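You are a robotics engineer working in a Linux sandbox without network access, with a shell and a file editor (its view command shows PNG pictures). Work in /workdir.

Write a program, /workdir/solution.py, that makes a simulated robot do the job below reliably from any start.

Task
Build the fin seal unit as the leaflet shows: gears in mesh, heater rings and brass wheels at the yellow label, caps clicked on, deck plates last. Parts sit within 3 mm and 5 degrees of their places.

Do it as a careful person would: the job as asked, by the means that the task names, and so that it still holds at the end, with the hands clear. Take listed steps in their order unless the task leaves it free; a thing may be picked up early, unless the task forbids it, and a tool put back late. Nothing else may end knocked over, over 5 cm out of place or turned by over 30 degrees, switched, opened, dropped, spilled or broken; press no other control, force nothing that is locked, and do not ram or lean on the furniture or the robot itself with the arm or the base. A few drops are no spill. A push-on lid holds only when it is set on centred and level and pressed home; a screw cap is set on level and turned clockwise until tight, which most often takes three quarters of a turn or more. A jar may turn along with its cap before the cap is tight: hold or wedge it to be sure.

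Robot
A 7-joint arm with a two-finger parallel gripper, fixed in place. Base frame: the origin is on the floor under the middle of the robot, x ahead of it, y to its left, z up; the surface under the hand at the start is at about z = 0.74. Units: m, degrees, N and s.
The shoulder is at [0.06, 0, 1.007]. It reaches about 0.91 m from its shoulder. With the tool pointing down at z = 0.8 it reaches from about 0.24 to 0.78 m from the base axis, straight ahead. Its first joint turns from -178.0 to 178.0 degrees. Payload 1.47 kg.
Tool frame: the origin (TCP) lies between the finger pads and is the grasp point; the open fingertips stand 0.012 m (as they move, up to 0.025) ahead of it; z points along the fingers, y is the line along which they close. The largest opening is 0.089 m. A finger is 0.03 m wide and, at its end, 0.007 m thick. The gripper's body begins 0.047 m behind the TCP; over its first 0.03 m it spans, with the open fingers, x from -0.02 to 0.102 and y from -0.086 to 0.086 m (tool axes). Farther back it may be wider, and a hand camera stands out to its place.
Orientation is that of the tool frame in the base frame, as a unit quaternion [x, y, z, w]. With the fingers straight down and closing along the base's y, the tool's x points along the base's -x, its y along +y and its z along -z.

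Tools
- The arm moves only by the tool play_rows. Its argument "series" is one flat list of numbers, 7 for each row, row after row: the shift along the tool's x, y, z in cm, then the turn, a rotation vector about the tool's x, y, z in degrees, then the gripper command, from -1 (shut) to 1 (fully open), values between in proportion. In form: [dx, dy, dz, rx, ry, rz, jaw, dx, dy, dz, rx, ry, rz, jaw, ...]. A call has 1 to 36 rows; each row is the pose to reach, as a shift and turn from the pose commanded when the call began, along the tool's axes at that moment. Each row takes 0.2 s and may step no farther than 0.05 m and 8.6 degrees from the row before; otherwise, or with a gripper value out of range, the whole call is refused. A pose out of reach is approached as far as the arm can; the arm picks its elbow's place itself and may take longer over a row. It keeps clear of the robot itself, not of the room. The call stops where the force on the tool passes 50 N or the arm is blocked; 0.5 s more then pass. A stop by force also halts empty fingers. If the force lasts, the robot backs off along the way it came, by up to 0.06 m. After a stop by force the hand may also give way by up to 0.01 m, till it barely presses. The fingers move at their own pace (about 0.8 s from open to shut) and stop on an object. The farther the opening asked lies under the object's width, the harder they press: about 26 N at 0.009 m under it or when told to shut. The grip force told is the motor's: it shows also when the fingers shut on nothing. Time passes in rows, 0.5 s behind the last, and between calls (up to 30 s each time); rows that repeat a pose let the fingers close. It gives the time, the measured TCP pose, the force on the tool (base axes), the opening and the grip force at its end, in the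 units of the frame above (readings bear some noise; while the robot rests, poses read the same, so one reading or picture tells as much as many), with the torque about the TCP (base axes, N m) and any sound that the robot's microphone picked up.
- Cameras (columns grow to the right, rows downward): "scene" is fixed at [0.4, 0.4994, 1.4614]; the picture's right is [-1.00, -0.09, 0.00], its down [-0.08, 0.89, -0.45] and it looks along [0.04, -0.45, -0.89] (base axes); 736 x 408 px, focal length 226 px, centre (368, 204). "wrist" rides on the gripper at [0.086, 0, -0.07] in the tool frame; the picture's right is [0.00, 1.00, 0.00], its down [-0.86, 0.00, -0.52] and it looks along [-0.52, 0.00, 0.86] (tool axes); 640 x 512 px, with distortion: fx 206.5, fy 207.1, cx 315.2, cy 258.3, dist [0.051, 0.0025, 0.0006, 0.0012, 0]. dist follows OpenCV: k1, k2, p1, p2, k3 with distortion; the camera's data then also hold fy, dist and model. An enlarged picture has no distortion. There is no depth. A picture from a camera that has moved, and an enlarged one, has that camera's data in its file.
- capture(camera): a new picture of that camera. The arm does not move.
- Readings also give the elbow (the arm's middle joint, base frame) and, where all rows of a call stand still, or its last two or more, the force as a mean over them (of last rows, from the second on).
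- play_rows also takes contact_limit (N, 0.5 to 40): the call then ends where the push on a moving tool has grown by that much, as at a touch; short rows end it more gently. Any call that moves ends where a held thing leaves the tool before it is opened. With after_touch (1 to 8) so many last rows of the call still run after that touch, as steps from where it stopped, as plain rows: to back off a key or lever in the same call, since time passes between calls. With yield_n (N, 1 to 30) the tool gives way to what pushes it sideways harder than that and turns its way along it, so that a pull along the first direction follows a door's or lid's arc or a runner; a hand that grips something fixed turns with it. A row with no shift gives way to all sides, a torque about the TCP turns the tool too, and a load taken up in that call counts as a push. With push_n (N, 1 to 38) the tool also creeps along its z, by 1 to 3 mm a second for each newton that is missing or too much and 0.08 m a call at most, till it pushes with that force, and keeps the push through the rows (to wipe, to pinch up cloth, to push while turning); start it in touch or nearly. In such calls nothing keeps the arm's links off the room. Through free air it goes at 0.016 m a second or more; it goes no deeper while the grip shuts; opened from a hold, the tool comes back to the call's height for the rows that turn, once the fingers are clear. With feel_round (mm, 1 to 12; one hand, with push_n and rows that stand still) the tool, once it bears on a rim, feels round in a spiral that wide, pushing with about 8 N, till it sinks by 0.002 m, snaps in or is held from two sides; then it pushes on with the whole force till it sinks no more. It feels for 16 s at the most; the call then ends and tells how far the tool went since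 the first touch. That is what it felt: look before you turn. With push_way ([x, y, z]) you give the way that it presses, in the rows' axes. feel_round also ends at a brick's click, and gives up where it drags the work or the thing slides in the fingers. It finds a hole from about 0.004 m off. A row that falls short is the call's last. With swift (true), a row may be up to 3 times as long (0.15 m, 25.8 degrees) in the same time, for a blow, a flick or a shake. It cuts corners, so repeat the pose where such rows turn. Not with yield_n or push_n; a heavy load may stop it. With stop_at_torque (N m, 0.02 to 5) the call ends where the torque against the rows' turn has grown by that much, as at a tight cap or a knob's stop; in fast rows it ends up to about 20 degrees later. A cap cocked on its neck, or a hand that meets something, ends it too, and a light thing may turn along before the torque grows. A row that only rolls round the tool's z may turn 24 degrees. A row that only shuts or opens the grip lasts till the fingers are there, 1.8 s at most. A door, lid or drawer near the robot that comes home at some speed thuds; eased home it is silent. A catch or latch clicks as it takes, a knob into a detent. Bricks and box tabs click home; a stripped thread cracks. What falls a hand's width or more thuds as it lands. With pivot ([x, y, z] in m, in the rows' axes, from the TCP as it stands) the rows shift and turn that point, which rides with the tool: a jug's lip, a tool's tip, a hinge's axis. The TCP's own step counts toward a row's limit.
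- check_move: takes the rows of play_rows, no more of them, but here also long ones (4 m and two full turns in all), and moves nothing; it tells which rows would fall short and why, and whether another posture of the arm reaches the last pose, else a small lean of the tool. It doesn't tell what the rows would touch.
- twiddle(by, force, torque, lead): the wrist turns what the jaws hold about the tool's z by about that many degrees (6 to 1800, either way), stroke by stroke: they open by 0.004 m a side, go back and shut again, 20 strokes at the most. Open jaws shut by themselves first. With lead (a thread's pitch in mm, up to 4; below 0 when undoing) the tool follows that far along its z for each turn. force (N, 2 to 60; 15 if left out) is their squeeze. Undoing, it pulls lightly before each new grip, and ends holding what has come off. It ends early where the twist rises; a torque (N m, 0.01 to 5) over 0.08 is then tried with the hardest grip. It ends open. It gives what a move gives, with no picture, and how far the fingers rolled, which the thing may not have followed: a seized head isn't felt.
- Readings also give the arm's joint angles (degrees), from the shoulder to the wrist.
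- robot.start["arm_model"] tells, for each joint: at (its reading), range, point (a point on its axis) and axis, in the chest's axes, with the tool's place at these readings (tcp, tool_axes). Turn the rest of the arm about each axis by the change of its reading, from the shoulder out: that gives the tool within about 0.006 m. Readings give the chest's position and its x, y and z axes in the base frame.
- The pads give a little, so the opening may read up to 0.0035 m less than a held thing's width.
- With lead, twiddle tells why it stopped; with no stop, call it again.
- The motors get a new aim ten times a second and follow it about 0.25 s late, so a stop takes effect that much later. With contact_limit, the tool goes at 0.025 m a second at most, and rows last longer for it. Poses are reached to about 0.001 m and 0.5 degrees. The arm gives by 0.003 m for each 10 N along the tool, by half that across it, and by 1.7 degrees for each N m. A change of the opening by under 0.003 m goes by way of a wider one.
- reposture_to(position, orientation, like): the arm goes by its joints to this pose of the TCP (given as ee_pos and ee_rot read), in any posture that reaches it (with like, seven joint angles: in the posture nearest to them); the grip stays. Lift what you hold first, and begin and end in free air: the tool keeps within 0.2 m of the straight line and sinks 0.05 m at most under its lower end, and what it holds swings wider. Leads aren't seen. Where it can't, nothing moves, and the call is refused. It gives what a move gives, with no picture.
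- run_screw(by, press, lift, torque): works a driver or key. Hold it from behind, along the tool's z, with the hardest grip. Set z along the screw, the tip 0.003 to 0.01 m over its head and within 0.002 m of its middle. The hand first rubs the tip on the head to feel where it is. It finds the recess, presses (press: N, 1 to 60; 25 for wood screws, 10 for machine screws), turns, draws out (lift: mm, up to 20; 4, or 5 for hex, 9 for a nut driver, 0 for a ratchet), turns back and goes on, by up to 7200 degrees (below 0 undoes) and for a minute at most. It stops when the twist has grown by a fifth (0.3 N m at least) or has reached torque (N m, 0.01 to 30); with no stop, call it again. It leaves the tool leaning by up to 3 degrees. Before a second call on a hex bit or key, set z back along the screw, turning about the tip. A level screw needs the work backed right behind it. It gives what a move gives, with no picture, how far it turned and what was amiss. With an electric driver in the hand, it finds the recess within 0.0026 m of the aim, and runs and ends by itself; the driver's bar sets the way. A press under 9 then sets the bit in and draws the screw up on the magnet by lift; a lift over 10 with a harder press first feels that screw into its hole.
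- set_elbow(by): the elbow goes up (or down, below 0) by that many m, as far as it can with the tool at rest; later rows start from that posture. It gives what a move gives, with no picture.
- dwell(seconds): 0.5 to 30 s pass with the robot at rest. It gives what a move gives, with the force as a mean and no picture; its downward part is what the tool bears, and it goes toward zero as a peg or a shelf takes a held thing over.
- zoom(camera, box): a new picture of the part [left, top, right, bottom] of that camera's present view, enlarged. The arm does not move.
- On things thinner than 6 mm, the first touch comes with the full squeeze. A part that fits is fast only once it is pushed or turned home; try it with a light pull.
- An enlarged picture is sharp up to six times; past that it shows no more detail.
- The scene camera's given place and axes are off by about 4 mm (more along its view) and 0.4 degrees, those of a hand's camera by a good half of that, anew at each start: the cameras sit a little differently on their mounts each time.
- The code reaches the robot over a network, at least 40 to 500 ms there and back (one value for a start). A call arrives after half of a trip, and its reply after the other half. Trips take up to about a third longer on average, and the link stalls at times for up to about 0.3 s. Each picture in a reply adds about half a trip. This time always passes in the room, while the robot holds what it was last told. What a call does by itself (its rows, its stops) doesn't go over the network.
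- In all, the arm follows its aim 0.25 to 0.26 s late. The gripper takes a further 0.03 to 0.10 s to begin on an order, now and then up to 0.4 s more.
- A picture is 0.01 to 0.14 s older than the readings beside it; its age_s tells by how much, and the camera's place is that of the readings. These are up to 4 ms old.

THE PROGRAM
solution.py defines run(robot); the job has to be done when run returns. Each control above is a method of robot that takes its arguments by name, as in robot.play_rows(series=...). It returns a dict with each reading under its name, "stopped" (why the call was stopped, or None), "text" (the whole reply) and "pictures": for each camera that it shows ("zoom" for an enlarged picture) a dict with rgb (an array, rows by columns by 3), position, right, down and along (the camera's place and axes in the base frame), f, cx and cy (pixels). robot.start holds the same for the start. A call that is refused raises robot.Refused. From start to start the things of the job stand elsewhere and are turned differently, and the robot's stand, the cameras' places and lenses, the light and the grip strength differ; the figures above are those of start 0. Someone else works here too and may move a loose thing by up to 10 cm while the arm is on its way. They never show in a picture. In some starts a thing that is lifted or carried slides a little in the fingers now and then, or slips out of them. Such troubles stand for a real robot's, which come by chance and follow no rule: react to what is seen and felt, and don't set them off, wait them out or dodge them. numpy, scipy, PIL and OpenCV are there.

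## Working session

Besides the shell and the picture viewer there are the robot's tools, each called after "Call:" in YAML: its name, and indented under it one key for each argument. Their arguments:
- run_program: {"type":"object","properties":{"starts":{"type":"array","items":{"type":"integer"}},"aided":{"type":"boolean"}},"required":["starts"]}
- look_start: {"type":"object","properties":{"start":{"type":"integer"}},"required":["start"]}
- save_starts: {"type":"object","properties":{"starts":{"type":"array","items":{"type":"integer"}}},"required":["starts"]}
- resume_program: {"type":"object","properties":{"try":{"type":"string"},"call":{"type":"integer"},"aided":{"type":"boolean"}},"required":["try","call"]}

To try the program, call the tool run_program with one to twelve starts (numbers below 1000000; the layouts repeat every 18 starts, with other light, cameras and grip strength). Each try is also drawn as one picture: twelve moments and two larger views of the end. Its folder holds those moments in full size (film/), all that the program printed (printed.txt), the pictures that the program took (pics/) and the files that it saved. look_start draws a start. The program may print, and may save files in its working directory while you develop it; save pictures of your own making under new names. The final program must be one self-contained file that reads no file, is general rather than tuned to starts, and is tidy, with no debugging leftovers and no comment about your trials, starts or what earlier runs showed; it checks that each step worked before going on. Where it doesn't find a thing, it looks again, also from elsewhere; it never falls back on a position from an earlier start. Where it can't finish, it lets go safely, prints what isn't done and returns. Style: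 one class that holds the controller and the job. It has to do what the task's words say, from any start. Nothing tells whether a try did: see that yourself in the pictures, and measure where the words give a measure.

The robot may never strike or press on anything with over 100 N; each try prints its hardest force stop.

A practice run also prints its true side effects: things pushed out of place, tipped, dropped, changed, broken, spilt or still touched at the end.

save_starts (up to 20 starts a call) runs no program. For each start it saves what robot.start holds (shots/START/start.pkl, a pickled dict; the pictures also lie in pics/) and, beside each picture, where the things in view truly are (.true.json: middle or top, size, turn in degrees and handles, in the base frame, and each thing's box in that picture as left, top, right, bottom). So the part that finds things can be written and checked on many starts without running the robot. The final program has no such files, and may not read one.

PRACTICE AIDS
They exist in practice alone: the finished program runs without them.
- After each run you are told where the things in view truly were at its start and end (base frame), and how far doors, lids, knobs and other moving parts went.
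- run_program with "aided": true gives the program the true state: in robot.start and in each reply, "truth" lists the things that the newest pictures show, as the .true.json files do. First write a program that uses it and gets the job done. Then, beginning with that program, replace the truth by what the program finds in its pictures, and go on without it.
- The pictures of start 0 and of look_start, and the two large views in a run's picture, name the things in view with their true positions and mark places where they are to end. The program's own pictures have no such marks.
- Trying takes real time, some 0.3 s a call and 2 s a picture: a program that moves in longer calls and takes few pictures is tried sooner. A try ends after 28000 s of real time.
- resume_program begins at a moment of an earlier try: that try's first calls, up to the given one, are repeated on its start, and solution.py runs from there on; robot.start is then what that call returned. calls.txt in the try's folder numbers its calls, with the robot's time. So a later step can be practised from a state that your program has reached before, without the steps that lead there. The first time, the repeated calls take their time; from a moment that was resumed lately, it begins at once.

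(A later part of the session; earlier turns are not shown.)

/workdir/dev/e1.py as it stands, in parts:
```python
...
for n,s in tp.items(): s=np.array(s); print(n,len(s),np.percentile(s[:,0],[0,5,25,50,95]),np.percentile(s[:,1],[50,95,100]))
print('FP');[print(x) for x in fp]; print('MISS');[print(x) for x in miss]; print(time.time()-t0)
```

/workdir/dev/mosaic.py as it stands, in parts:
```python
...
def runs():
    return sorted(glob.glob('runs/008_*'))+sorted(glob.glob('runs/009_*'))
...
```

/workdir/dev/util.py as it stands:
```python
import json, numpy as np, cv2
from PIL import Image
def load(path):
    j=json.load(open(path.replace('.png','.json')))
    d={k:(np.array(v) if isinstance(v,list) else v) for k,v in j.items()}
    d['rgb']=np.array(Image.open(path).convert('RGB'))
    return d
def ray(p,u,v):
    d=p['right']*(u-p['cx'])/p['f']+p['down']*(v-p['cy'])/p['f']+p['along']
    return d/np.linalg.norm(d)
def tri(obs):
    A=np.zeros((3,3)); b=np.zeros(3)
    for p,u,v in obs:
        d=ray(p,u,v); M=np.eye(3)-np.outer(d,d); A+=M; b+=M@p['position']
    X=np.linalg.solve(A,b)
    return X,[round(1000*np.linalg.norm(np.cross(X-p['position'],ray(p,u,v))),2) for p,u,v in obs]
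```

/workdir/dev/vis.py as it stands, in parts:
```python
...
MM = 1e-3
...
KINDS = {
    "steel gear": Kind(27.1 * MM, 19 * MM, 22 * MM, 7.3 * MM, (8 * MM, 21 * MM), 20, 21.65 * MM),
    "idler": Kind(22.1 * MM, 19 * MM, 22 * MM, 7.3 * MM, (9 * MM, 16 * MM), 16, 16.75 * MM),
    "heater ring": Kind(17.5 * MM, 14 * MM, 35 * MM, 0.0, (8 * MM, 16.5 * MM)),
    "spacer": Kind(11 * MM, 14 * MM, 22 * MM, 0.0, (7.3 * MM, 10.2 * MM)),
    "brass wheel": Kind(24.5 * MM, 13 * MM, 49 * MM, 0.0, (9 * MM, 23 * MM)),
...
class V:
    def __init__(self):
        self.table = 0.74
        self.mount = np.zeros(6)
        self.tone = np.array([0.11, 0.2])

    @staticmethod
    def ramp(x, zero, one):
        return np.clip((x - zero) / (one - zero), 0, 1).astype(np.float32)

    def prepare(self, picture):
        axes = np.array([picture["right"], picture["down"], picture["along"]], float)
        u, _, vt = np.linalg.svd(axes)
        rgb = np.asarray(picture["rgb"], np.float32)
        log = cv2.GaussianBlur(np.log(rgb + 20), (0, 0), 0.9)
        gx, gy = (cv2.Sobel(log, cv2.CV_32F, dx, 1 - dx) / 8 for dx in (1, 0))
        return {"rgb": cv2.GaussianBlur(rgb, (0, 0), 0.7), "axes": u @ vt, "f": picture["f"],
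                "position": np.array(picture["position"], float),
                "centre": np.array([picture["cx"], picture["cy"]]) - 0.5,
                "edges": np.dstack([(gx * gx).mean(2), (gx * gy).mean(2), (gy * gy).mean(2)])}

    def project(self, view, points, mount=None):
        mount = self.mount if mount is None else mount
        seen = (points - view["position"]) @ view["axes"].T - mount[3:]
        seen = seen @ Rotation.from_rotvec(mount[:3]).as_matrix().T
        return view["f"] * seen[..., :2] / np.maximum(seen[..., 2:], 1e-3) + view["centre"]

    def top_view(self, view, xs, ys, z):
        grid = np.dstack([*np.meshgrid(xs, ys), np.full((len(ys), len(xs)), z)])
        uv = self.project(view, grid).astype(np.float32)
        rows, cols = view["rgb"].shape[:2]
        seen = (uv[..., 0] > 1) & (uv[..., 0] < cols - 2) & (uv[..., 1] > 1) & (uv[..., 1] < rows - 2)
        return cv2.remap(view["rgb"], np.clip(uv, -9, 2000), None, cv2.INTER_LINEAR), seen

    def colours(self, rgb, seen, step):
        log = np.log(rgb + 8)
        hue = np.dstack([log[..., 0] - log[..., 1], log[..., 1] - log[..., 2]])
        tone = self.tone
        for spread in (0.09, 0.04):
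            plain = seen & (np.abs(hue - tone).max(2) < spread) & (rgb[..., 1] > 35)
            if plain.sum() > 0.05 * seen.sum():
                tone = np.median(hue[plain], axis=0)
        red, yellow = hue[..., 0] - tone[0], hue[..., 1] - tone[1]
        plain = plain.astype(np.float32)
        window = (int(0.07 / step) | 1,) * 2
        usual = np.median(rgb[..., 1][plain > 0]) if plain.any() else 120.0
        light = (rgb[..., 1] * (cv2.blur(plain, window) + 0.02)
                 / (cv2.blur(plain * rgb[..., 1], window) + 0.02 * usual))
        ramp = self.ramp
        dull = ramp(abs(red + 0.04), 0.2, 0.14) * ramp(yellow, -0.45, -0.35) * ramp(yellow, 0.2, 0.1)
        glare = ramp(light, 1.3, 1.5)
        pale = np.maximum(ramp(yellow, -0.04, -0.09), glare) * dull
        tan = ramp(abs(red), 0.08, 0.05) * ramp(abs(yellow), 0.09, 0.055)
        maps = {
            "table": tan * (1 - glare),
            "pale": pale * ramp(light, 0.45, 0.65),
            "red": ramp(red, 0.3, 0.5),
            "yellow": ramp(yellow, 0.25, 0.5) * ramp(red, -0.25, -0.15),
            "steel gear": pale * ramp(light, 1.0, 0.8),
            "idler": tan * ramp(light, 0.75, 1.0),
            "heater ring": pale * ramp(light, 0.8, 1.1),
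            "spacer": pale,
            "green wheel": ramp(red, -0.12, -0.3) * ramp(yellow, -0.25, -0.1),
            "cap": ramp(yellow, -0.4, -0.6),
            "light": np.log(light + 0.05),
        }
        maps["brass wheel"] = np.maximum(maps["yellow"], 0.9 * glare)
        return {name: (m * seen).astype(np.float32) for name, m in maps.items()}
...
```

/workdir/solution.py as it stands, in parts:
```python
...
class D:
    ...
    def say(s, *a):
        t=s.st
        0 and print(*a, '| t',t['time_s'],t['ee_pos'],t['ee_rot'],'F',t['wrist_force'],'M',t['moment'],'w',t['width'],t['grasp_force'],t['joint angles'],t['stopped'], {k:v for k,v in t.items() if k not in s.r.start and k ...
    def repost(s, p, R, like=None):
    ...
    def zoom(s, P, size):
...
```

```bash
cd /workdir; python3 - <<'E'
s=open('dev/vis.py').read()
a=s.index('    def project'); b=s.index('    def colours')
s=s[:a]+'''    def camera(self, view, mount=None):
        """The view's 3 x 4 projection, with the camera's true seat on its mount."""
        mount = self.mount if mount is None else mount
        lens = np.array([[view["f"], 0, view["centre"][0]], [0, view["f"], view["centre"][1]], [0, 0, 1]])
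        place = np.c_[view["axes"], -view["axes"] @ view["position"] - mount[3:]]
        return lens @ cv2.Rodrigues(mount[:3])[0] @ place

    def project(self, view, points, mount=None):
        matrix = self.camera(view, mount)
        seen = points @ matrix[:, :3].T + matrix[:, 3]
        return seen[..., :2] / np.maximum(seen[..., 2:], 1e-3)

    def top_view(self, view, corner, shape, step, z):
        """The picture redrawn on the level plane at z, with x along columns and y along rows."""
        plane = np.array([[step, 0, corner[0]], [0, step, corner[1]], [0, 0, z], [0, 0, 1]])
        matrix = self.camera(view) @ plane
        flags = cv2.INTER_LINEAR | cv2.WARP_INVERSE_MAP
        rgb = cv2.warpPerspective(view["rgb"], matrix, shape, flags=flags, borderMode=cv2.BORDER_REPLICATE)
        seen = cv2.warpPerspective(np.ones(view["rgb"].shape[:2], np.float32), matrix, shape, flags=flags)
        ahead = np.add.outer(matrix[2, 1] * np.arange(shape[1]), matrix[2, 0] * np.arange(shape[0]))
        return rgb, (seen > 0.99) & (ahead + matrix[2, 2] > 0)

'''+s[b:]
a=s.index('    @staticmethod\n    def ring_mean')
s=s[:a]+'''    @staticmethod
    def sample(image, uv):
        flat = np.clip(uv, -99, 9999).astype(np.float32).reshape(-1, uv.shape[-2], 2)
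        return cv2.remap(image, flat, None, cv2.INTER_LINEAR).reshape(uv.shape[:-1] + image.shape[2:])

    def round_parts(self, view, centre, half):
        step, height = 1.25 * MM, 12 * MM
        corner, size = np.asarray(centre) - half, int(2 * half / step)
        rgb, seen = self.top_view(view, corner, (size, size), step, self.table + height)
        maps = self.colours(rgb, seen, step)
        seen = seen.astype(np.float32)
        foot, above = view["position"][:2], view["position"][2] - self.table
        angles = np.arange(96) * 2 * np.pi / 96
        spokes = np.c_[np.cos(angles), np.sin(angles)]
        reach = np.hypot(*np.mgrid[-30:31, -30:31]) * step
        found = []
        for name, kind in KINDS.items():
            face = (reach >= kind.band[0]) & (reach <= kind.band[1])
            rim = (reach >= kind.radius + MM) & (reach <= kind.radius + 6 * MM)
            match = cv2.filter2D(maps[name], -1, (face / face.sum() - rim / rim.sum()).astype(np.float32))
            peaks = (match == cv2.dilate(match, np.ones((9, 9), np.uint8))) & (match > 0.25)
            for cell in np.argwhere(peaks)[:, ::-1]:
                xy = corner + cell * step
                wall = (foot - xy) * (kind.floor or kind.height) / above
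                if kind.teeth:
                    xy = xy - (foot - xy) * 0 

                def rings(image, inner, outer, shift=0.0):
                    radii = np.linspace(inner, outer, 4)[:, None, None]
                    return self.sample(image, cell + (radii * spokes + shift) / step).mean(0)

                beyond = kind.radius + 3.5 * MM, kind.radius + 7 * MM, np.outer(spokes @ wall > 0, wall)
                score = (rings(maps[name], *kind.band).mean()
                         * (rings(seen, *beyond) - rings(maps["pale" if name == "idler" else name], *beyond)).mean() ** 3
                         * self.ramp(rings(maps["table"], *beyond).mean(), 0.2, 0.65))
                if kind.teeth:
                    wave = np.exp(1j * kind.teeth * angles)
                    teeth = max(abs((rings(maps["light"], kind.root + MM, kind.radius - MM, np.array([dx, dy]) * step) * wave).mean())
                                for dx in (-1, 0, 1) for dy in (-1, 0, 1))
                    score *= self.ramp(teeth, 0.02, 0.07)
                if score > 0.3:
                    found.append({"name": name, "score": float(score), "xy": xy})
        kept = []
        for part in sorted(found, key=lambda p: -p["score"] - 10 * KINDS[p["name"]].radius):
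            if all(np.linalg.norm(part["xy"] - other["xy"])
                   > 0.8 * (KINDS[part["name"]].radius + KINDS[other["name"]].radius) for other in kept):
                kept.append(part)
        return kept
'''
s=s.replace('"idler": tan * ramp(light, 0.75, 1.0),','"idler": tan * ramp(light, 0.95, 1.15),')
open('dev/vis.py','w').write(s)
s=open('dev/e1.py').read()
s=s.replace("print('FP');[print(x) for x in fp]; print('MISS');[print(x) for x in miss]","print('FP',len(fp));[print(*x) for x in sorted(fp,key=lambda x:-x[3])[:14]]; print('MISS',len(miss));[print(*x) for x in miss[:14]]")
open('dev/e1.py','w').write(s)
E
python3 dev/e1.py
```

```text
brass wheel 61 [0.37 0.42 0.94 1.   1.  ] [2.56 5.58 8.7 ]
heater ring 57 [0.36 0.38 0.99 1.   1.  ] [2.36 6.06 9.14]
green wheel 75 [0.31 0.83 0.93 0.94 0.98] [2.7  4.91 5.91]
cap 113 [0.35 0.59 0.96 0.98 1.  ] [9000. 9000. 9000.]
idler 27 [0.52 0.57 0.65 0.71 0.81] [3.15 5.57 6.9 ]
spacer 59 [0.32 0.82 0.99 0.99 1.  ] [2.65 4.71 7.23]
steel gear 146 [0.32 0.39 0.59 0.91 1.  ] [3.26 8.01 9.43]
FP 150
12 2 spacer 0.54 [ 0.76 -0.36] 0.32 0.534
10 1 brass wheel 0.51 [ 0.38 -0.1 ] 0.21 0.268
15 1 brass wheel 0.51 [ 0.38 -0.12] 0.21 0.236
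11 0 brass wheel 0.47 [ 0.4  -0.21] 0.21 0.137
12 3 spacer 0.47 [ 0.77 -0.15] 0.35 0.334
0 1 brass wheel 0.46 [0.41 0.02] 0.21 0.211
2 3 spacer 0.45 [ 0.77 -0.07] 0.34 0.461
7 3 spacer 0.45 [0.45 0.57] 0.33 0.398
9 2 spacer 0.45 [ 0.78 -0.2 ] 0.3 0.496
10 3 spacer 0.45 [0.72 0.05] 0.31 0.299
11 1 brass wheel 0.44 [ 0.4  -0.21] 0.15 0.14
13 2 spacer 0.44 [ 0.76 -0.22] 0.29 0.444
16 0 brass wheel 0.44 [ 0.39 -0.24] 0.2 0.164
14 2 brass wheel 0.43 [ 0.38 -0.07] 0.23 0.345
MISS 15
1 3 steel gear [0.54 0.24] 0.01
2 3 steel gear [0.48 0.2 ] 0.08
3 3 steel gear [0.31 0.51] 0.02
4 3 steel gear [0.55 0.16] 0.06
5 3 steel gear [0.15 0.52] 0.05
6 3 steel gear [0.54 0.28] 0.01
7 3 steel gear [0.14 0.52] 0.02
9 2 steel gear [0.64 0.14] 0.11
9 3 steel gear [0.52 0.27] 0.03
10 3 steel gear [0.57 0.19] 0.1
11 3 steel gear [0.34 0.22] 0.23
11 3 steel gear [0.56 0.18] 0.02
11 4 steel gear [0.34 0.22] 0.21
15 3 steel gear [0.55 0.26] 0.02
82.93990635871887
```

```bash
cd /workdir; python3 - <<'E'
s=open('dev/vis.py').read()
a=s.index("                score = (rings(maps[name]"); b=s.index("                if score > 0.3:")
s=s[:a]+'''                free = (rings(seen, *beyond) - rings(maps["pale" if name == "idler" else name], *beyond)).mean()
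                score = rings(maps[name], *kind.band).mean() * self.ramp(rings(maps["table"], *beyond).mean(), 0.15, 0.6)
                if kind.teeth:
                    wave = np.exp(1j * kind.teeth * angles)
                    teeth = max(abs((rings(maps[name], kind.root + MM, kind.radius - MM, np.array([dx, dy]) * 1.5 * MM) * wave).mean())
                                for dx in (-1, 0, 1) for dy in (-1, 0, 1))
                    score *= free * self.ramp(teeth, 0.03, 0.1)
                else:
                    score *= free ** 3
'''+s[b:]
s=s.replace("""                if kind.teeth:
                    xy = xy - (foot - xy) * 0 
""","")
open('dev/vis.py','w').write(s)
E
python3 dev/e1.py
```

```text
brass wheel 61 [0.37 0.42 0.94 1.   1.  ] [2.56 5.58 8.7 ]
heater ring 57 [0.36 0.38 0.99 1.   1.  ] [2.36 6.06 9.14]
green wheel 75 [0.31 0.83 0.93 0.94 0.98] [2.7  4.91 5.91]
cap 113 [0.35 0.59 0.96 0.98 1.  ] [9000. 9000. 9000.]
idler 29 [0.33 0.54 0.65 0.71 0.81] [3.15 6.4  7.38]
steel gear 128 [0.3  0.37 0.72 0.96 1.  ] [2.93 5.7  7.53]
spacer 59 [0.32 0.82 0.99 0.99 1.  ] [2.65 4.71 7.23]
FP 175
12 2 spacer 0.61 [ 0.76 -0.36] 0.32 0.534
12 3 spacer 0.53 [ 0.77 -0.15] 0.35 0.334
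10 1 brass wheel 0.51 [ 0.38 -0.1 ] 0.21 0.268
15 1 brass wheel 0.51 [ 0.38 -0.12] 0.21 0.236
9 2 spacer 0.5 [ 0.78 -0.2 ] 0.3 0.496
13 2 spacer 0.5 [ 0.76 -0.22] 0.29 0.444
2 3 spacer 0.49 [ 0.77 -0.07] 0.34 0.461
10 3 spacer 0.49 [0.72 0.05] 0.31 0.299
0 3 spacer 0.48 [0.69 0.18] 0.3 0.373
4 2 spacer 0.48 [ 0.57 -0.35] 0.25 0.59
5 2 spacer 0.48 [0.67 0.36] 0.28 0.508
6 2 spacer 0.48 [ 0.7  -0.18] 0.25 0.367
10 2 spacer 0.48 [ 0.68 -0.16] 0.24 0.438
16 2 spacer 0.48 [ 0.67 -0.28] 0.24 0.3
MISS 22
0 4 steel gear [0.43 0.3 ] 0.27
1 4 steel gear [0.44 0.16] 0.28
1 4 steel gear [0.54 0.24] 0.23
2 4 steel gear [0.61 0.23] 0.24
3 4 steel gear [0.3  0.31] 0.32
3 4 steel gear [0.31 0.51] 0.22
4 4 steel gear [ 0.42 -0.02] 0.36
7 4 steel gear [0.15 0.4 ] 0.28
7 4 steel gear [0.14 0.52] 0.24
8 4 steel gear [0.45 0.13] 0.32
10 4 steel gear [0.42 0.2 ] 0.26
10 4 steel gear [0.6  0.35] 0.26
11 3 steel gear [0.34 0.22] 0.23
11 4 steel gear [0.34 0.22] 0.21
83.63567543029785
```

```bash
cd /workdir; python3 - <<'E'
s=open('dev/vis.py').read()
a=s.index("                if kind.teeth:\n                    wave"); b=s.index("                if score > 0.3:")
s=s[:a]+'''                shape = 0.0 if name == "idler" else free ** 3
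                if kind.teeth:
                    wave = np.exp(1j * kind.teeth * angles)
                    teeth = max(abs((rings(maps[m], kind.root + MM, kind.radius - MM, np.array([dx, dy]) * 1.5 * MM) * wave).mean())
                                for dx in (-1, 0, 1) for dy in (-1, 0, 1) for m in (name, "light"))
                    shape = max(shape, free * self.ramp(teeth, 0.04, 0.1))
                score *= shape
'''+s[b:]
open('dev/vis.py','w').write(s)
s=open('dev/e1.py').read()
s=s.replace("for x in sorted(fp,key=lambda x:-x[3])[:14]]","for n in KINDS for x in sorted([y for y in fp if y[2]==n],key=lambda x:-x[3])[:4]]")
open('dev/e1.py','w').write(s)
E
python3 dev/e1.py
```

```text
brass wheel 61 [0.37 0.42 0.94 1.   1.  ] [2.56 5.58 8.7 ]
heater ring 57 [0.36 0.38 0.99 1.   1.  ] [2.36 6.06 9.14]
green wheel 75 [0.31 0.83 0.93 0.94 0.98] [2.7  4.91 5.91]
cap 113 [0.35 0.59 0.96 0.98 1.  ] [9000. 9000. 9000.]
idler 29 [0.33 0.54 0.65 0.71 0.81] [3.15 6.4  7.38]
steel gear 164 [0.33 0.68 0.97 0.99 1.  ] [ 3.25  7.53 10.51]
spacer 59 [0.32 0.82 0.99 0.99 1.  ] [2.65 4.71 7.23]
FP 175
3 2 heater ring 0.4 [0.65 0.16] 0.24 0.276
2 2 heater ring 0.39 [ 0.62 -0.27] 0.25 0.21
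5 2 heater ring 0.39 [0.59 0.29] 0.23 0.283
0 2 heater ring 0.38 [ 0.58 -0.04] 0.23 0.145
12 2 spacer 0.61 [ 0.76 -0.36] 0.32 0.534
12 3 spacer 0.53 [ 0.77 -0.15] 0.35 0.334
9 2 spacer 0.5 [ 0.78 -0.2 ] 0.3 0.496
13 2 spacer 0.5 [ 0.76 -0.22] 0.29 0.444
10 1 brass wheel 0.51 [ 0.38 -0.1 ] 0.21 0.268
15 1 brass wheel 0.51 [ 0.38 -0.12] 0.21 0.236
11 0 brass wheel 0.47 [ 0.4  -0.21] 0.21 0.137
0 1 brass wheel 0.46 [0.41 0.02] 0.21 0.211
MISS 0
85.67380046844482
```

```bash
cd /workdir; cat > dev/src.py <<'E'
"""Builds the fin seal unit: gears, idler, rings and spacers, wheels, caps and deck plates."""
import itertools
from collections import namedtuple

import cv2
import numpy as np
from scipy.spatial.transform import Rotation

MM = 1e-3
UP = np.array([0.0, 0.0, 1.0])

# A frame is a place and an orientation. A part's frame lies in the middle of its underside.
Frame = namedtuple("Frame", "pos rot")

# grip: width between the fingers; floor: height of the part's surface under the fingertips;
# band: radii of the face whose colour tells the kind; rims: radii of the edges on its top.
Kind = namedtuple("Kind", "radius height grip floor band rims teeth root", defaults=(0, 0.0))
KINDS = {
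    "steel gear": Kind(0.0271, 0.019, 0.022, 0.0073, (0.008, 0.021), (0.0105, 0.0068), 20, 0.02165),
    "idler": Kind(0.0221, 0.019, 0.022, 0.0073, (0.009, 0.016), (0.0105, 0.0068), 16, 0.01675),
    "heater ring": Kind(0.0175, 0.014, 0.035, 0.0, (0.008, 0.0165), (0.0172, 0.0066)),
    "spacer": Kind(0.011, 0.014, 0.022, 0.0, (0.0073, 0.0102), (0.01045, 0.0068)),
    "brass wheel": Kind(0.0245, 0.013, 0.049, 0.0, (0.009, 0.023), (0.0238, 0.0068)),
    "green wheel": Kind(0.0245, 0.013, 0.049, 0.0, (0.0195, 0.0235), (0.024, 0.01835, 0.0068)),
    "cap": Kind(0.011, 0.0135, 0.022, 0.0, (0.0, 0.0095), (0.0105,)),
    "deck plate": Kind(0.12, 0.0203, 0.012, 0.0054, (), ()),
}

# The base's x runs along its length, toward the yellow label's end; the labels lie at -y.
BASE_HALF = (0.125, 0.068)
BASE_TOP, STUB_TOP, SHAFT_TOP, POST_TOP, PIN_TOP = 0.017, 0.040, 0.072, 0.080, 0.0866
POST_X, POST_Y = (0.0984, 0.1096), (0.0136, 0.0494)
PIN = (0.104, 0.022)
LABELS, LABEL_Y = ((-0.0801, -0.0099), (0.012, 0.078)), (-0.0658, -0.0544)
HOT = ((0.045, -0.025), (0.045, 0.025))
COLD = ((-0.045, -0.025), (-0.045, 0.025))
STUB = (0.0, 0.025)

# A deck plate's x runs along its length; the rail lies at +y.
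PLATE_HALF = (0.118, 0.025)
RAIL_Y, HOLE_Y, HOLE_RADIUS = (0.013, 0.0247), -0.00606, 0.00386

# The places in the leaflet's order: kind, place on the base, turn in degrees.
Slot = namedtuple("Slot", "name xy z turn")
SLOTS = (
    [Slot("steel gear", xy, BASE_TOP, 9 * (xy[1] > 0)) for xy in HOT + COLD]
    + [Slot("idler", STUB, BASE_TOP, 0)]
    + [Slot("heater ring", xy, 0.036, 0) for xy in HOT]
    + [Slot("spacer", xy, 0.036, 0) for xy in COLD]
    + [Slot("brass wheel", xy, 0.050, 0) for xy in HOT]
    + [Slot("green wheel", xy, 0.050, 0) for xy in COLD]
    + [Slot("cap", xy, 0.063, 0) for xy in HOT + COLD]
    + [Slot("deck plate", (0.0, side * (PIN[1] - HOLE_Y)), POST_TOP, 90 - 90 * side) for side in (1, -1)]
)

FULL_OPENING = 0.0889
WRIST_BACK, WRIST_SIDE, ARM_LENGTH = 0.247, 0.076, 0.638
WRIST_TURN = 165
TRAVEL_HEIGHT = 0.14
MAP_STEP, MAP_SIZE = 0.004, 520


class Trouble(Exception):
    """A step did not work; it may be tried again."""


class FinSealBuilder:
    """The arm's controller, the camera's work and the job itself."""

    def __init__(self, robot):
        self.robot = robot
        self.state = start = robot.start
        self.aim = self.measured()
        self.opening = FULL_OPENING
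        self.shoulder = np.add(start["chest position"], start["arm_model"]["point"][1])
        self.lens = start["pictures"]["wrist"]
        self.eye = np.array([0.086, 0.0, -0.0706])
        self.eye_axes = np.array([[0, 1, 0], [-0.8557, 0, -0.5175], [-0.5175, 0, 0.8557]])
        self.mount = np.zeros(6)
        self.tone = np.array([0.11, 0.2])
        self.table = 0.74
        self.map_corner = self.shoulder[:2] - MAP_STEP * MAP_SIZE / 2
        self.bare = np.zeros((MAP_SIZE, MAP_SIZE), bool)
        self.leaflet = np.zeros((0, 3))
        self.base = None
        self.loose = []
        self.done = []
        self.held = None
        self.shots = 0  #D
        self.log = open("log.txt", "w")  #D

    def note(self, *words):  #D
        with np.printoptions(precision=2, suppress=True, linewidth=200):  #D
            print(f"[{self.state['time_s']:.0f}s p{self.shots}]", *[round(w, 3) if isinstance(w, float) else w for w in words], file=self.log, flush=True)  #D

    def keep(self, tag, picture, **more):  #D
        import pickle  #D
        pickle.dump(dict(picture=picture, mount=self.mount, table=self.table, base=self.base and tuple(self.base), tool=tuple(self.measured()), width=self.state["width"], **more), open(f"v{self.shots:03d}_{tag}.pkl", "wb"))  #D

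    # ---------------------------------------------------------------- geometry

    @staticmethod
    def wrap(angle, period=360.0):
        return (angle + period / 2) % period - period / 2

    @staticmethod
    def ramp(x, zero, one):
        return np.clip((x - zero) / (one - zero), 0, 1).astype(np.float32)

    @staticmethod
    def spin(degrees):
        return Rotation.from_euler("z", degrees, degrees=True)

    @staticmethod
    def yaw(rot):
        """Where a frame's x points, read from its y, which stays level."""
        x, y, _ = rot.apply([0, 1, 0])
        return np.degrees(np.arctan2(y, x)) + (90 if rot.apply(UP)[2] < 0 else -90)

    @staticmethod
    def place(frame, points):
        return frame.rot.apply(points) + frame.pos

    @staticmethod
    def local(frame, points):
        return frame.rot.inv().apply(np.subtract(points, frame.pos))

    def chain(self, outer, inner):
        return Frame(self.place(outer, inner.pos), outer.rot * inner.rot)

    def invert(self, frame):
        return Frame(self.local(frame, np.zeros(3)), frame.rot.inv())

    def flat(self, xy, yaw=0.0):
        """The frame of a thing that lies on the table."""
        return Frame(np.array([xy[0], xy[1], self.table]), self.spin(yaw))

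    def downward(self, heading, tilt=0.0):
        """Fingers down, the camera on the side of heading, the fingers leaning that way by tilt."""
        return self.spin(heading) * Rotation.from_euler("XY", [180, tilt], degrees=True)

    def polar(self, pos):
        x, y = np.subtract(pos[:2], self.shoulder[:2])
        return np.hypot(x, y), np.degrees(np.arctan2(y, x))

    def around(self, radius, bearing, z):
        return np.r_[self.shoulder[:2], z] + self.spin(bearing).apply([radius, 0, 0])

    @staticmethod
    def circle(x, y, z, radius, count=24):
        """Points of an edge, each with the edge's direction."""
        a = np.arange(count) * 2 * np.pi / count
        return np.c_[x + radius * np.cos(a), y + radius * np.sin(a), z + 0 * a, -np.sin(a), np.cos(a), 0 * a]

    @staticmethod
    def rectangle(xs, ys, z, spacing):
        (x0, x1), (y0, y1) = sorted(xs), sorted(ys)
        corners = np.array([[x0, y0, z], [x1, y0, z], [x1, y1, z], [x0, y1, z]])
        sides = []
        for a, b in zip(corners, np.roll(corners, -1, 0)):
            length = np.linalg.norm(b - a)
            count = max(3, int(length / spacing))
            share = (np.arange(count)[:, None] + 0.7) / (count + 0.4)
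            sides.append(np.hstack([a + share * (b - a), np.tile((b - a) / length, (count, 1))]))
        return np.vstack(sides)

    # ---------------------------------------------------------------- the hand's room

    @staticmethod
    def fingertip(opening):
        """How far the fingertips stand ahead of the TCP; they swing on 55 mm links."""
        return np.sqrt(0.055 ** 2 - (opening / 2 - 0.009) ** 2) - 0.03

    def hand_gaps(self, tool, opening, points):
        """Each point's distance from each block of the hand, from the fingertips up."""
        tip, half = self.fingertip(opening), opening / 2
        blocks = np.array([
            [-0.015, half, tip - 0.012, 0.015, half + 0.008, tip],
            [-0.015, half, tip - 0.038, 0.015, half + 0.012, tip - 0.012],
            [-0.018, half, tip - 0.048, 0.018, half + 0.020, tip - 0.038],
            [-0.020, -1.0, -0.077, 0.020, half + 0.042, tip - 0.048],
            [-0.030, -1.0, -0.140, 0.105, 0.045, -0.047],
            [-0.055, -1.0, -0.300, 0.055, 0.055, -0.085]])
        p = self.local(tool, points)
        p[:, 1] = np.abs(p[:, 1])
        out = np.maximum(blocks[:, :3] - p[:, None], p[:, None] - blocks[:, 3:])
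        return np.linalg.norm(np.maximum(out, 0), axis=2) + np.minimum(out.max(2), 0)

    def clearance(self, tool, opening, obstacles):
        """The hand's least distance from the obstacles, less a margin that grows up the hand."""
        near = obstacles[np.linalg.norm(obstacles[:, :2] - tool.pos[:2], axis=1) < 0.25]
        margins = np.array([0, 0, 0.001, 0.003, 0.008, 0.008])
        return (self.hand_gaps(tool, opening, near) - margins).min() if len(near) else 1.0

    def outline(self, name):
        """Points along the upper edges of a part."""
        kind = KINDS[name]
        if name == "deck plate":
            length = (-PLATE_HALF[0], PLATE_HALF[0])
            edges = [self.rectangle(length, (-PLATE_HALF[1], PLATE_HALF[1]), kind.floor, 6 * MM),
                     self.rectangle(length, RAIL_Y, kind.height, 6 * MM)]
        else:
            edges = [self.circle(0, 0, kind.floor or kind.height, kind.radius, 32),
                     self.circle(0, 0, kind.height, kind.grip / 2, 12)]
        return np.vstack(edges)[:, :3]

    def obstacles(self, without=None):
        """Points on the leaflet, the unit and the loose parts."""
        unit = [self.rectangle(*[(-h, h) for h in BASE_HALF], BASE_TOP, 6 * MM),
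                self.circle(*STUB, STUB_TOP, 6 * MM, 12)]
        unit += [self.circle(*xy, SHAFT_TOP, 6 * MM, 12) for xy in HOT + COLD]
        for sx, sy in itertools.product((-1, 1), repeat=2):
            unit += [self.rectangle(np.multiply(sx, POST_X), np.multiply(sy, POST_Y), POST_TOP, 4 * MM),
                     self.circle(sx * PIN[0], sy * PIN[1], PIN_TOP, 3 * MM, 6)]
        points = [self.leaflet, self.place(self.base, np.vstack(unit)[:, :3])]
        points += [self.place(self.seat(slot), self.outline(slot.name)) for slot in self.done
                   if not isinstance(without, Slot) or slot.xy != without.xy]
        points += [self.place(part["frame"], self.outline(part["name"]))
                   for part in self.loose if part is not without]
        return np.vstack(points)

    def spare_reach(self, tool):
        """How much farther the arm could stretch at this pose."""
        axis = tool.rot.apply(UP)
        flange = tool.pos - WRIST_BACK * axis - self.shoulder
        side = flange - axis * (flange @ axis)
        return ARM_LENGTH - np.linalg.norm(flange - WRIST_SIDE * side / np.linalg.norm(side))

    def in_reach(self, tool):
        """The pose, drawn toward the robot as far as needed."""
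        radius, bearing = self.polar(tool.pos)
        while self.spare_reach(tool) < 0 and radius > 0.3:
            radius -= 2 * MM
            tool = Frame(self.around(radius, bearing, tool.pos[2]), tool.rot)
        return tool

    def wrist_turn(self, tool):
        return self.wrap(self.yaw(tool.rot) - self.polar(tool.pos)[1])

    # ---------------------------------------------------------------- motion

    def measured(self):
        return Frame(np.array(self.state["ee_pos"], float), Rotation.from_quat(self.state["ee_rot"]))

    def play(self, poses, **options):
        """Runs through the poses; tells whether the last one was reached."""
        for first in range(0, len(poses), 20):
            batch, series = poses[first:first + 20], []
            for pose in batch:
                turn = (self.aim.rot.inv() * pose.rot).as_rotvec(degrees=True)
                series += [*100 * self.local(self.aim, pose.pos), *turn, 2 * self.opening / FULL_OPENING - 1]
            self.state = self.robot.play_rows(series=[float(x) for x in series], **options)
            if self.state["stopped"]:
                self.note("   stopped:", self.state["stopped"][:150], "F", self.state["wrist_force"], self.state["joint angles"])  #D
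                now, way = self.measured(), batch[-1].pos - self.aim.pos
                if "contact_limit" in options and way.any():
                    along = (now.pos - self.aim.pos) @ way / (way @ way)
                    self.aim = Frame(self.aim.pos + along * way, self.aim.rot)
                else:
                    self.aim = now
                return False
            self.aim = batch[-1]
        return True

    def line(self, goal, step=0.03, **options):
        """Goes straight to the pose."""
        shift, turn = goal.pos - self.aim.pos, (goal.rot * self.aim.rot.inv()).as_rotvec()
        count = 1 + int(max(np.linalg.norm(shift) / step, np.degrees(np.linalg.norm(turn)) / 7))
        return self.play([Frame(self.aim.pos + s * shift, Rotation.from_rotvec(s * turn) * self.aim.rot)
                          for s in np.arange(1, count + 1) / count], **options)

    def rise(self, by, **options):
        return self.line(Frame(self.aim.pos + by * UP, self.aim.rot), **options)

    def settle(self, goal, within=0.3 * MM, **options):
        """Brings the measured pose, and not only the commanded one, to the goal."""
        for _ in range(4):
            now = self.measured()
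            shift, turn = goal.pos - now.pos, goal.rot * now.rot.inv()
            if np.linalg.norm(shift) < within and np.degrees(turn.magnitude()) < 0.3:
                break
            if not self.line(Frame(self.aim.pos + shift, turn * self.aim.rot), **options):
                return False
        return True

    def set_fingers(self, opening):
        self.opening = opening
        self.play([self.aim])

    def posture(self, goal):
        """Goes by the joints, to the posture with the elbow up."""
        like = [self.polar(goal.pos)[1], 0, 0, 100, 0, 80, -self.wrist_turn(goal)]
        self.state = self.robot.reposture_to(position=goal.pos.tolist(), orientation=goal.rot.as_quat().tolist(),
                                             like=[float(a) for a in like])
        self.aim = self.measured() if self.state["stopped"] else goal
        self.note("   posture", self.state["stopped"], self.state["joint angles"])  #D

    def arc(self, start, goal):
        """Poses from start to goal round the robot, within the wrist's range."""
        a, b = (np.r_[self.polar(f.pos), f.pos[2], self.wrist_turn(f),
                      np.degrees(np.arcsin(f.rot.apply([1, 0, 0])[2]))] for f in (start, goal))
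        change = b - a
        length = np.linalg.norm([change[0], np.radians(change[1]) * max(a[0], b[0]), change[2]])
        count = 1 + int(max(length / 0.04, np.hypot(change[1] + change[3], change[4]) / 7.5))
        way = [a + change * i / count for i in range(1, count)]
        return [self.in_reach(Frame(self.around(r, bearing, z), self.downward(bearing + turn, tilt)))
                for r, bearing, z, turn, tilt in way] + [goal]

    def travel(self, goal):
        """Goes over everything on the table, and in front of the leaflet, to a pose as high."""
        lack = self.table + TRAVEL_HEIGHT - self.aim.pos[2]
        if lack > 5 * MM and not self.rise(lack):
            raise Trouble("the way up was cut short")
        path = self.arc(self.aim, goal)
        if min(self.clearance(pose, self.opening, self.leaflet) for pose in path) < 0.01:
            near, far = (Frame(self.around(min(self.polar(f.pos)[0], 0.54), self.polar(f.pos)[1], f.pos[2]), f.rot)
                         for f in (self.aim, goal))
            path = self.arc(self.aim, near) + self.arc(near, far) + self.arc(far, goal)
        if not self.play(path):
            raise Trouble("the way was cut short")
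        if abs(self.state["joint angles"][2]) > 12 and self.held is None:
            self.posture(goal)

    # ---------------------------------------------------------------- pictures

    def look(self, points, lowest_row=512, tag="look"):
        """An enlarged picture from the hand's camera that takes in the points."""
        seen = (self.local(self.measured(), points) - self.eye) @ self.eye_axes.T
        xy = seen[:, :2] / np.maximum(seen[:, 2:], 0.3 * np.linalg.norm(seen, axis=1, keepdims=True))
        square = (xy ** 2).sum(1, keepdims=True)
        uv = (self.lens["f"] * xy * (1 + self.lens["dist"][0] * square) + [self.lens["cx"], self.lens["cy"]])
        uv = np.clip(uv, [90, 10], [540, lowest_row])
        middle, half = (uv.min(0) + uv.max(0)) / 2, max(44, *np.ptp(uv, axis=0) * [0.4, 0.5])
        bottom = min(max(middle[1] + half, 2 * half), lowest_row)
        box = [middle[0] - 1.25 * half, max(bottom - 2 * half, 0), middle[0] + 1.25 * half, bottom]
        picture = self.robot.zoom(camera="wrist", box=[int(np.clip(x, 0, 640)) for x in box])["pictures"]["zoom"]
        self.shots += 1  #D
        self.keep(tag, picture, held=self.held and (self.held[0], tuple(self.held[1])))  #D
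        return self.prepare(picture)

    def prepare(self, picture):
        u, _, vt = np.linalg.svd(np.array([picture["right"], picture["down"], picture["along"]], float))
        rgb = np.asarray(picture["rgb"], np.float32)
        log = cv2.GaussianBlur(np.log(rgb + 30), (0, 0), 0.9)
        gx, gy = (cv2.Sobel(log, cv2.CV_32F, dx, 1 - dx) / 8 for dx in (1, 0))
        return {"rgb": cv2.GaussianBlur(rgb, (0, 0), 0.7), "axes": u @ vt, "f": picture["f"],
                "position": np.array(picture["position"], float),
                "centre": np.array([picture["cx"], picture["cy"]]) - 0.5,
                "slopes": np.dstack([(gx * gx).mean(2), (gx * gy).mean(2), (gy * gy).mean(2)]),
                "tool": self.measured(), "opening": self.state["width"]}

    def camera(self, view, mount=None):
        """The view's 3 x 4 projection, with the camera's true seat on its mount."""
        mount = self.mount if mount is None else mount
        lens = np.array([[view["f"], 0, view["centre"][0]], [0, view["f"], view["centre"][1]], [0, 0, 1]])
        place = np.c_[view["axes"], -view["axes"] @ view["position"] - mount[3:]]
        return lens @ cv2.Rodrigues(mount[:3])[0] @ place

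    def project(self, view, points, mount=None):
        matrix = self.camera(view, mount)
        seen = points @ matrix[:, :3].T + matrix[:, 3]
        return seen[..., :2] / np.maximum(seen[..., 2:], 1e-3)

    @staticmethod
    def sample(image, uv):
        flat = np.clip(uv, -99, 9999).astype(np.float32).reshape(-1, uv.shape[-2], 2)
        return cv2.remap(image, flat, None, cv2.INTER_LINEAR).reshape(uv.shape[:-1] + image.shape[2:])

    def top_view(self, view, corner, size, step, z):
        """The picture redrawn on the level plane at z, as maps of how much each cell looks like each thing."""
        plane = np.array([[step, 0, corner[0]], [0, step, corner[1]], [0, 0, z], [0, 0, 1]])
        matrix = self.camera(view) @ plane
        flags = cv2.INTER_LINEAR | cv2.WARP_INVERSE_MAP
        rgb = cv2.warpPerspective(view["rgb"], matrix, (size, size), flags=flags)
        seen = cv2.warpPerspective(np.ones(view["rgb"].shape[:2], np.float32), matrix, (size, size), flags=flags)
        ahead = np.add.outer(matrix[2, 1] * np.arange(size), matrix[2, 0] * np.arange(size)) + matrix[2, 2]
        return self.colours(rgb, (seen > 0.99) & (ahead > 0), step)

    def colours(self, rgb, seen, step):
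        """Sorts colours by how they differ from the table's, which takes out the light's cast."""
        log = np.log(rgb + 8)
        hue = np.dstack([log[..., 0] - log[..., 1], log[..., 1] - log[..., 2]])
        tone = self.tone
        for spread in (0.09, 0.04):
            off = np.abs(hue - tone)
            plain = seen & (off[..., 0] < spread) & (off[..., 1] < spread) & (rgb[..., 1] > 35)
            if plain.sum() > 0.05 * seen.sum():
                tone = np.median(hue[plain][::7], axis=0)
        red, yellow = hue[..., 0] - tone[0], hue[..., 1] - tone[1]
        usual = np.median(rgb[..., 1][plain][::7]) if plain.any() else 120.0
        plain, window = plain.astype(np.float32), (int(0.07 / step) | 1,) * 2
        light = (rgb[..., 1] * (cv2.blur(plain, window) + 0.02)
                 / (cv2.blur(plain * rgb[..., 1], window) + 0.02 * usual))
        ramp = self.ramp
        dull = ramp(abs(red + 0.04), 0.2, 0.14) * ramp(yellow, -0.45, -0.35) * ramp(yellow, 0.2, 0.1)
        glare = ramp(light, 1.3, 1.5)
        grey = np.maximum(ramp(yellow, -0.04, -0.09), glare) * dull
        tan = ramp(abs(red), 0.08, 0.05) * ramp(abs(yellow), 0.09, 0.055)
        gold = ramp(yellow, 0.25, 0.5) * ramp(red, -0.25, -0.15)
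        maps = {"seen": 1.0, "light": np.log(light + 0.05), "table": tan * (1 - glare),
                "base": ramp(red, 0.3, 0.5), "label": gold,
                "steel gear": grey * ramp(light, 1.0, 0.8),
                "idler": tan * ramp(light, 0.95, 1.15),
                "heater ring": grey * ramp(light, 0.8, 1.1),
                "spacer": grey,
                "brass wheel": np.maximum(gold, 0.9 * glare),
                "green wheel": ramp(red, -0.12, -0.3) * ramp(yellow, -0.25, -0.1),
                "cap": ramp(yellow, -0.4, -0.6),
                "deck plate": grey * ramp(light, 0.55, 0.8)}
        return {name: (m * seen).astype(np.float32) for name, m in maps.items()}

    # ---------------------------------------------------------------- finding things

    def round_parts(self, view, centre, half):
        """The round parts that lie on the table within half of the centre."""
        step, corner = 1.25 * MM, np.asarray(centre[:2]) - half
        maps = self.top_view(view, corner, int(2 * half / step), step, self.table + 0.012)
        foot, above = view["position"][:2], view["position"][2] - self.table
        reach = np.hypot(*np.mgrid[-28:29, -28:29]) * step
        found = []
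        for name, kind in KINDS.items():
            if not kind.band:
                continue
            face = (reach >= kind.band[0]) & (reach <= kind.band[1])
            rim = (reach >= kind.radius + MM) & (reach <= kind.radius + 6 * MM)
            match = cv2.filter2D(maps[name], -1, (face / face.sum() - rim / rim.sum()).astype(np.float32))
            peaks = (match == cv2.dilate(match, np.ones((9, 9), np.uint8))) & (match > 0.25)
            for cell in np.argwhere(peaks)[:, ::-1]:
                xy = corner + cell * step
                wall = (foot - xy) * (kind.floor or kind.height) / above
                score = self.likeness(maps, name, cell, step, wall)
                if score > 0.35:
                    xy = xy - (foot - xy) * (0.012 - 0.8 * (kind.floor or kind.height)) / above
                    found.append({"name": name, "frame": self.flat(xy), "score": score})
        return found

    def likeness(self, maps, name, cell, step, wall):
        """How much the spot looks like that part, standing free; wall is where its side shows."""
        kind = KINDS[name]
        angles = np.arange(96) * 2 * np.pi / 96
        spokes = np.c_[np.cos(angles), np.sin(angles)]

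        def ring(layer, inner, outer, shift=0.0):
            radii = np.linspace(inner, outer, 4)[:, None, None]
            return self.sample(maps[layer], cell + (radii * spokes + shift) / step).mean(0)

        beyond = kind.radius + 3.5 * MM, kind.radius + 7 * MM, np.outer(spokes @ wall > 0, wall)
        free = (ring("seen", *beyond) - ring("deck plate" if name == "idler" else name, *beyond)).mean()
        shape = 0.0 if name == "idler" else free ** 3
        if kind.teeth:
            wave = np.exp(1j * kind.teeth * angles)
            teeth = max(abs((ring(layer, kind.root + MM, kind.radius - MM, np.array(shift)) * wave).mean())
                        for shift in itertools.product((-1.5 * MM, 0, 1.5 * MM), repeat=2)
                        for layer in (name, "light"))
            shape = max(shape, free * self.ramp(teeth, 0.04, 0.1))
        return float(shape * ring(name, *kind.band).mean() * self.ramp(ring("table", *beyond).mean(), 0.15, 0.6))

    def oblongs(self, layer, corner, half_size):
        """The places where a map shows a filled rectangle of that size, best first."""
        x, y = np.meshgrid(*[np.arange(-40, 41) * MAP_STEP] * 2)
        best, turns = np.zeros_like(layer), np.zeros_like(layer)
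        for turn in np.arange(0, 180, 2.5):
            c, s = np.cos(np.radians(turn)), np.sin(np.radians(turn))
            out = np.maximum(abs(c * x + s * y) - half_size[0], abs(c * y - s * x) - half_size[1])
            inside = self.ramp(out, MAP_STEP / 2, -MAP_STEP / 2)
            rim = self.ramp(out, 3.5 * MAP_STEP, 2.5 * MAP_STEP) - inside
            match = cv2.filter2D(layer, -1, inside / inside.sum() - rim / rim.sum())
            turns[match > best] = turn
            best = np.maximum(best, match)
        peaks = (best == cv2.dilate(best, np.ones((15, 15), np.uint8))) & (best > 0.4)
        return sorted(({"frame": self.flat(corner + MAP_STEP * np.array([col, row]), turns[row, col]),
                        "score": float(best[row, col])} for row, col in np.argwhere(peaks)),
                      key=lambda thing: -thing["score"])

    def find_base(self, maps, corner):
        """The red plate, turned so that the yellow label lies where it should."""
        for thing in self.oblongs(maps["base"], corner, BASE_HALF):
            spots = np.array([[x, y, 0] for x in np.linspace(*LABELS[1], 8) for y in np.linspace(-0.07, -0.05, 5)])
            frames = [Frame(thing["frame"].pos, self.spin(turn) * thing["frame"].rot) for turn in (0, 180)]
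            gold = [self.sample(maps["label"], (self.place(f, spots)[:, :2] - corner) / MAP_STEP).mean()
                    for f in frames]
            self.note("base", thing["score"], thing["frame"].pos * 1000, np.array(gold))  #D
            if max(gold) > 0.05 + 2 * min(gold):
                return frames[int(np.argmax(gold))]
        return None

    def find_leaflet(self, paper):
        """Points on the leaflet's face, which leans back from the edge that it stands on."""
        paper = cv2.morphologyEx(paper.astype(np.uint8), cv2.MORPH_CLOSE, np.ones((5, 5), np.uint8))
        count, labels = cv2.connectedComponents(cv2.morphologyEx(paper, cv2.MORPH_OPEN, np.ones((5, 5), np.uint8)))
        faces = [np.zeros((0, 3))]
        for label in range(1, count):
            xy = self.map_corner + MAP_STEP * np.argwhere(labels == label)[:, ::-1]
            if len(xy) * MAP_STEP ** 2 < 0.025:
                continue
            hull = cv2.convexHull(xy.astype(np.float32))
            hull = cv2.approxPolyDP(hull, 0.01, True)[:, 0].astype(float)
            a, b = max(zip(hull, np.roll(hull, -1, 0)),
                       key=lambda side: np.linalg.det([side[1] - side[0], side[0] - self.shoulder[:2]])
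                       / self.polar((side[0] + side[1]) / 2)[0] ** 3)
            back = self.spin(90).apply(np.r_[b - a, 0]) / np.linalg.norm(b - a)
            if np.linalg.norm(b - a) > 0.2:
                self.note("leaflet", a * 1000, b * 1000, back)  #D
                faces.append(np.array([np.r_[a + s * (b - a), self.table] + h * (UP + 0.55 * back)
                                       for s in np.linspace(0, 1, 30) for h in np.linspace(0, 0.27, 19)]))
        self.leaflet = np.vstack(faces)

    def covers(self, name, frame, xy):
        """Whether the point lies on the base or the part."""
        x, y, _ = np.abs(self.local(frame, np.r_[xy[:2], self.table]))
        half = {"base": BASE_HALF, "deck plate": PLATE_HALF}.get(name)
        if half:
            return x < half[0] + 5 * MM and y < half[1] + 5 * MM
        return np.hypot(x, y) < KINDS[name].radius + 7 * MM

    def remember(self, found):
        """Adds sightings to the list of loose parts; of two at one place, the larger and clearer stays."""
        kept = []
        for part in sorted(found, key=lambda p: -p["score"] - 10 * KINDS[p["name"]].radius) + self.loose:
            xy = part["frame"].pos
            if not (self.covers("base", self.base, xy) or self.polar(xy)[0] > 0.95
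                    or any(self.covers(other["name"], other["frame"], xy) for other in kept)):
                kept.append(part)
        self.loose = kept

    def survey(self, side, radius):
        """Sweeps the hand's camera over the table, from one end to the other, and maps it."""
        views, bearings = [], []

        def view_at(bearing):
            goal = Frame(self.around(radius, bearing, self.table + 0.34), self.downward(bearing + 90 * side))
            self.posture(goal)
            corners = [self.place(goal, [x, y, 0.34]) for x in (-0.3, 0.26) for y in (-0.45, 0.45)]
            views.append(self.look(np.array(corners), 285, "survey"))
            bearings.append(bearing)
            maps = self.top_view(views[-1], self.map_corner, MAP_SIZE, MAP_STEP, self.table + 0.008)
            views[-1]["maps"] = maps
            beyond = np.array([self.around(r, bearing + way * a, 0)[:2] for r in np.arange(0.35, 0.88, 0.03)
                               for a in (8, 12, 16)])
            return self.sample(maps["table"], (beyond - self.map_corner) / MAP_STEP).mean() > 0.12

        first = self.polar(self.aim.pos)[1]
        for way, bearing in ((1, first), (-1, first - 22)):
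            while view_at(bearing) and abs(bearing) < 135:
                bearing += 22 * way
        self.digest(views)

    def digest(self, views):
        """Joins the views of a sweep into one map and finds the things on it."""
        cells = self.map_corner + MAP_STEP * np.dstack(np.meshgrid(np.arange(MAP_SIZE), np.arange(MAP_SIZE)))
        nearest = np.argmin([np.linalg.norm(cells - view["position"][:2], axis=2) + 9 * (1 - view["maps"]["seen"])
                             for view in views], axis=0)
        maps = {name: np.choose(nearest, [view["maps"][name] for view in views])
                for name in ("base", "label", "deck plate", "table", "heater ring")}
        self.bare = maps["table"] > 0.5
        self.base = self.base or self.find_base(maps, self.map_corner)
        if self.base is None:
            return
        plates = [dict(thing, name="deck plate")
                  for thing in self.oblongs(maps["deck plate"] * (1 - maps["base"]), self.map_corner, PLATE_HALF)]
        paper = np.max([view["maps"]["heater ring"] + view["maps"]["base"] for view in views], axis=0) > 0.5
        paper &= np.max([view["maps"]["table"] for view in views], axis=0) < 0.5
        for frame, half in [(self.base, BASE_HALF)] + [(plate["frame"], PLATE_HALF) for plate in plates]:
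            inside = np.abs(self.local(frame, np.c_[cells.reshape(-1, 2), np.zeros(MAP_SIZE ** 2)])[:, :2])
            paper &= (inside > np.add(half, 0.012)).any(1).reshape(paper.shape)
        if not len(self.leaflet):
            self.find_leaflet(paper)
        self.loose = []
        self.remember(plates + [part for view in views for part in self.round_parts(view, view["position"], 0.42)])
        self.note("map", [(p["name"][:5], round(p["score"], 2), *np.round(p["frame"].pos[:2] * 1000).astype(int).tolist()) for p in self.loose])  #D

    # ---------------------------------------------------------------- measuring by edges

    def edges(self, name, eye):
        """The edges of a thing that a camera at eye (in the thing's frame) can see."""
        if name == "base":
            edges = [self.rectangle((-0.12484, 0.12484), (-0.06773, 0.06773), 0.0151, 8 * MM)]
            edges += [self.rectangle(xs, LABEL_Y, 0.0178, 5 * MM) for xs in LABELS]
            for sx, sy in itertools.product((-1, 1), repeat=2):
                edges += [self.rectangle(np.multiply(sx, POST_X), np.multiply(sy, POST_Y), POST_TOP, 3 * MM),
                          self.circle(sx * HOT[1][0], sy * HOT[1][1], SHAFT_TOP, 4.06 * MM, 12)]
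            return np.vstack(edges)
        kind = KINDS[name]
        if name == "deck plate":
            length = (-PLATE_HALF[0], PLATE_HALF[0])
            sheet = self.rectangle(length, (-PLATE_HALF[1], 0.0123), kind.floor, 3 * MM)
            return np.vstack([sheet[sheet[:, 1] < 0.012], self.rectangle(length, RAIL_Y, kind.height, 3 * MM)]
                             + [self.circle(x, HOLE_Y, kind.floor, HOLE_RADIUS) for x in (-PIN[0], PIN[0])])
        edges = [self.circle(0, 0, kind.height, r, int(24 + 2000 * r)) for r in kind.rims]
        if kind.teeth:
            edges.append(self.teeth_edges(kind, eye))
        else:
            foot = self.circle(0, 0, 0.5 * MM, kind.radius, int(24 + 1000 * kind.radius))
            edges.append(foot[np.einsum("ij,ij->i", foot[:, :2], eye[:2] - foot[:, :2]) > 0.02 * kind.radius])
        return np.vstack(edges)

    def teeth_edges(self, kind, eye):
        """The upper and lower edges of a gear's teeth, where they stand against the background."""
        depths, widths = np.array([4.1, 2.1, 0.8, 0]) * MM, np.array([1.55, 1.5, 1.0, 0.6]) * MM
        tooth = [[kind.radius - d, side * w, 0, side, -slope, 0]
                 for d, w, slope in zip(depths, widths, (0, 0.2, 0.45)) for side in (-1, 1)]
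        tooth = np.array(tooth + [[kind.radius, 0, 0, 0, -1, 0]], float)
        gap = self.spin(180 / kind.teeth)
        tooth = np.vstack([tooth, np.r_[gap.apply([kind.root, 0, 0]), gap.apply([0, -1, 0])]])
        ring = np.vstack([np.hstack([turn.apply(tooth[:, :3]), turn.apply(tooth[:, 3:])])
                          for turn in (self.spin(360 * i / kind.teeth) for i in range(kind.teeth))])
        edges = np.vstack([ring, ring + [0, 0, kind.floor, 0, 0, 0]])
        outside = edges[:, :3] + 0.3 * MM * np.cross(UP, edges[:, 3:])
        heights = np.r_[np.linspace(0, kind.floor, 8), np.linspace(kind.floor, kind.height, 5)][:, None, None]
        rays = outside + (eye - outside) * (heights - outside[:, 2:]) / (eye[2] - outside[:, 2:])
        radius = np.hypot(rays[..., 0], rays[..., 1])
        aside = radius * np.abs(self.wrap(np.arctan2(rays[..., 1], rays[..., 0]), 2 * np.pi / kind.teeth))
        solid = (radius < kind.root) | (aside < np.interp(radius, kind.radius - depths, widths, right=-1))
        solid[8:] = radius[8:] < kind.grip / 2
        return edges[~solid.any(0)]

    def visible(self, view, name, frame):
        """The edges of a thing that lie in the picture and are not behind the fingers."""
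        edges = self.edges(name, self.local(frame, view["position"]))
        points = self.place(frame, edges[:, :3])
        uv = self.project(view, points)
        shown = ((uv > 6) & (uv < np.subtract(view["rgb"].shape[1::-1], 6))).all(1)
        eye = self.local(view["tool"], view["position"])
        way = self.local(view["tool"], points) - eye
        for x in (0.015, 0.0, -0.015):
            share = np.clip((x - eye[0]) / np.minimum(way[:, :1], -1e-6), 0.5, 1)
            crossing = self.place(view["tool"], eye + share * way)
            shown &= self.hand_gaps(view["tool"], view["opening"], crossing)[:, :3].min(1) > 0.8 * MM
        return edges[shown]

    def normals(self, view, frame, edges):
        """Where the edges lie in the picture, and the directions across them."""
        points = self.place(frame, edges[:, :3])
        uv = self.project(view, points)
        along = self.project(view, points + 1e-4 * frame.rot.apply(edges[:, 3:])) - uv
        return uv, along[:, ::-1] * [-1, 1] / np.linalg.norm(along, axis=1, keepdims=True)

    def strength(self, slopes, uv, normals):
        """How sharply the picture changes across each direction."""
        weights = np.stack([normals[:, 0] ** 2, 2 * normals[:, 0] * normals[:, 1], normals[:, 1] ** 2], 1)
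        return np.sqrt(np.maximum((self.sample(slopes, uv) * weights).sum(-1), 0))

    def scale(self, view, frame):
        """Pixels to a metre, at the thing."""
        return view["f"] / ((frame.pos - view["position"]) @ view["axes"][2])

    def best_match(self, view, name, frames, shifts):
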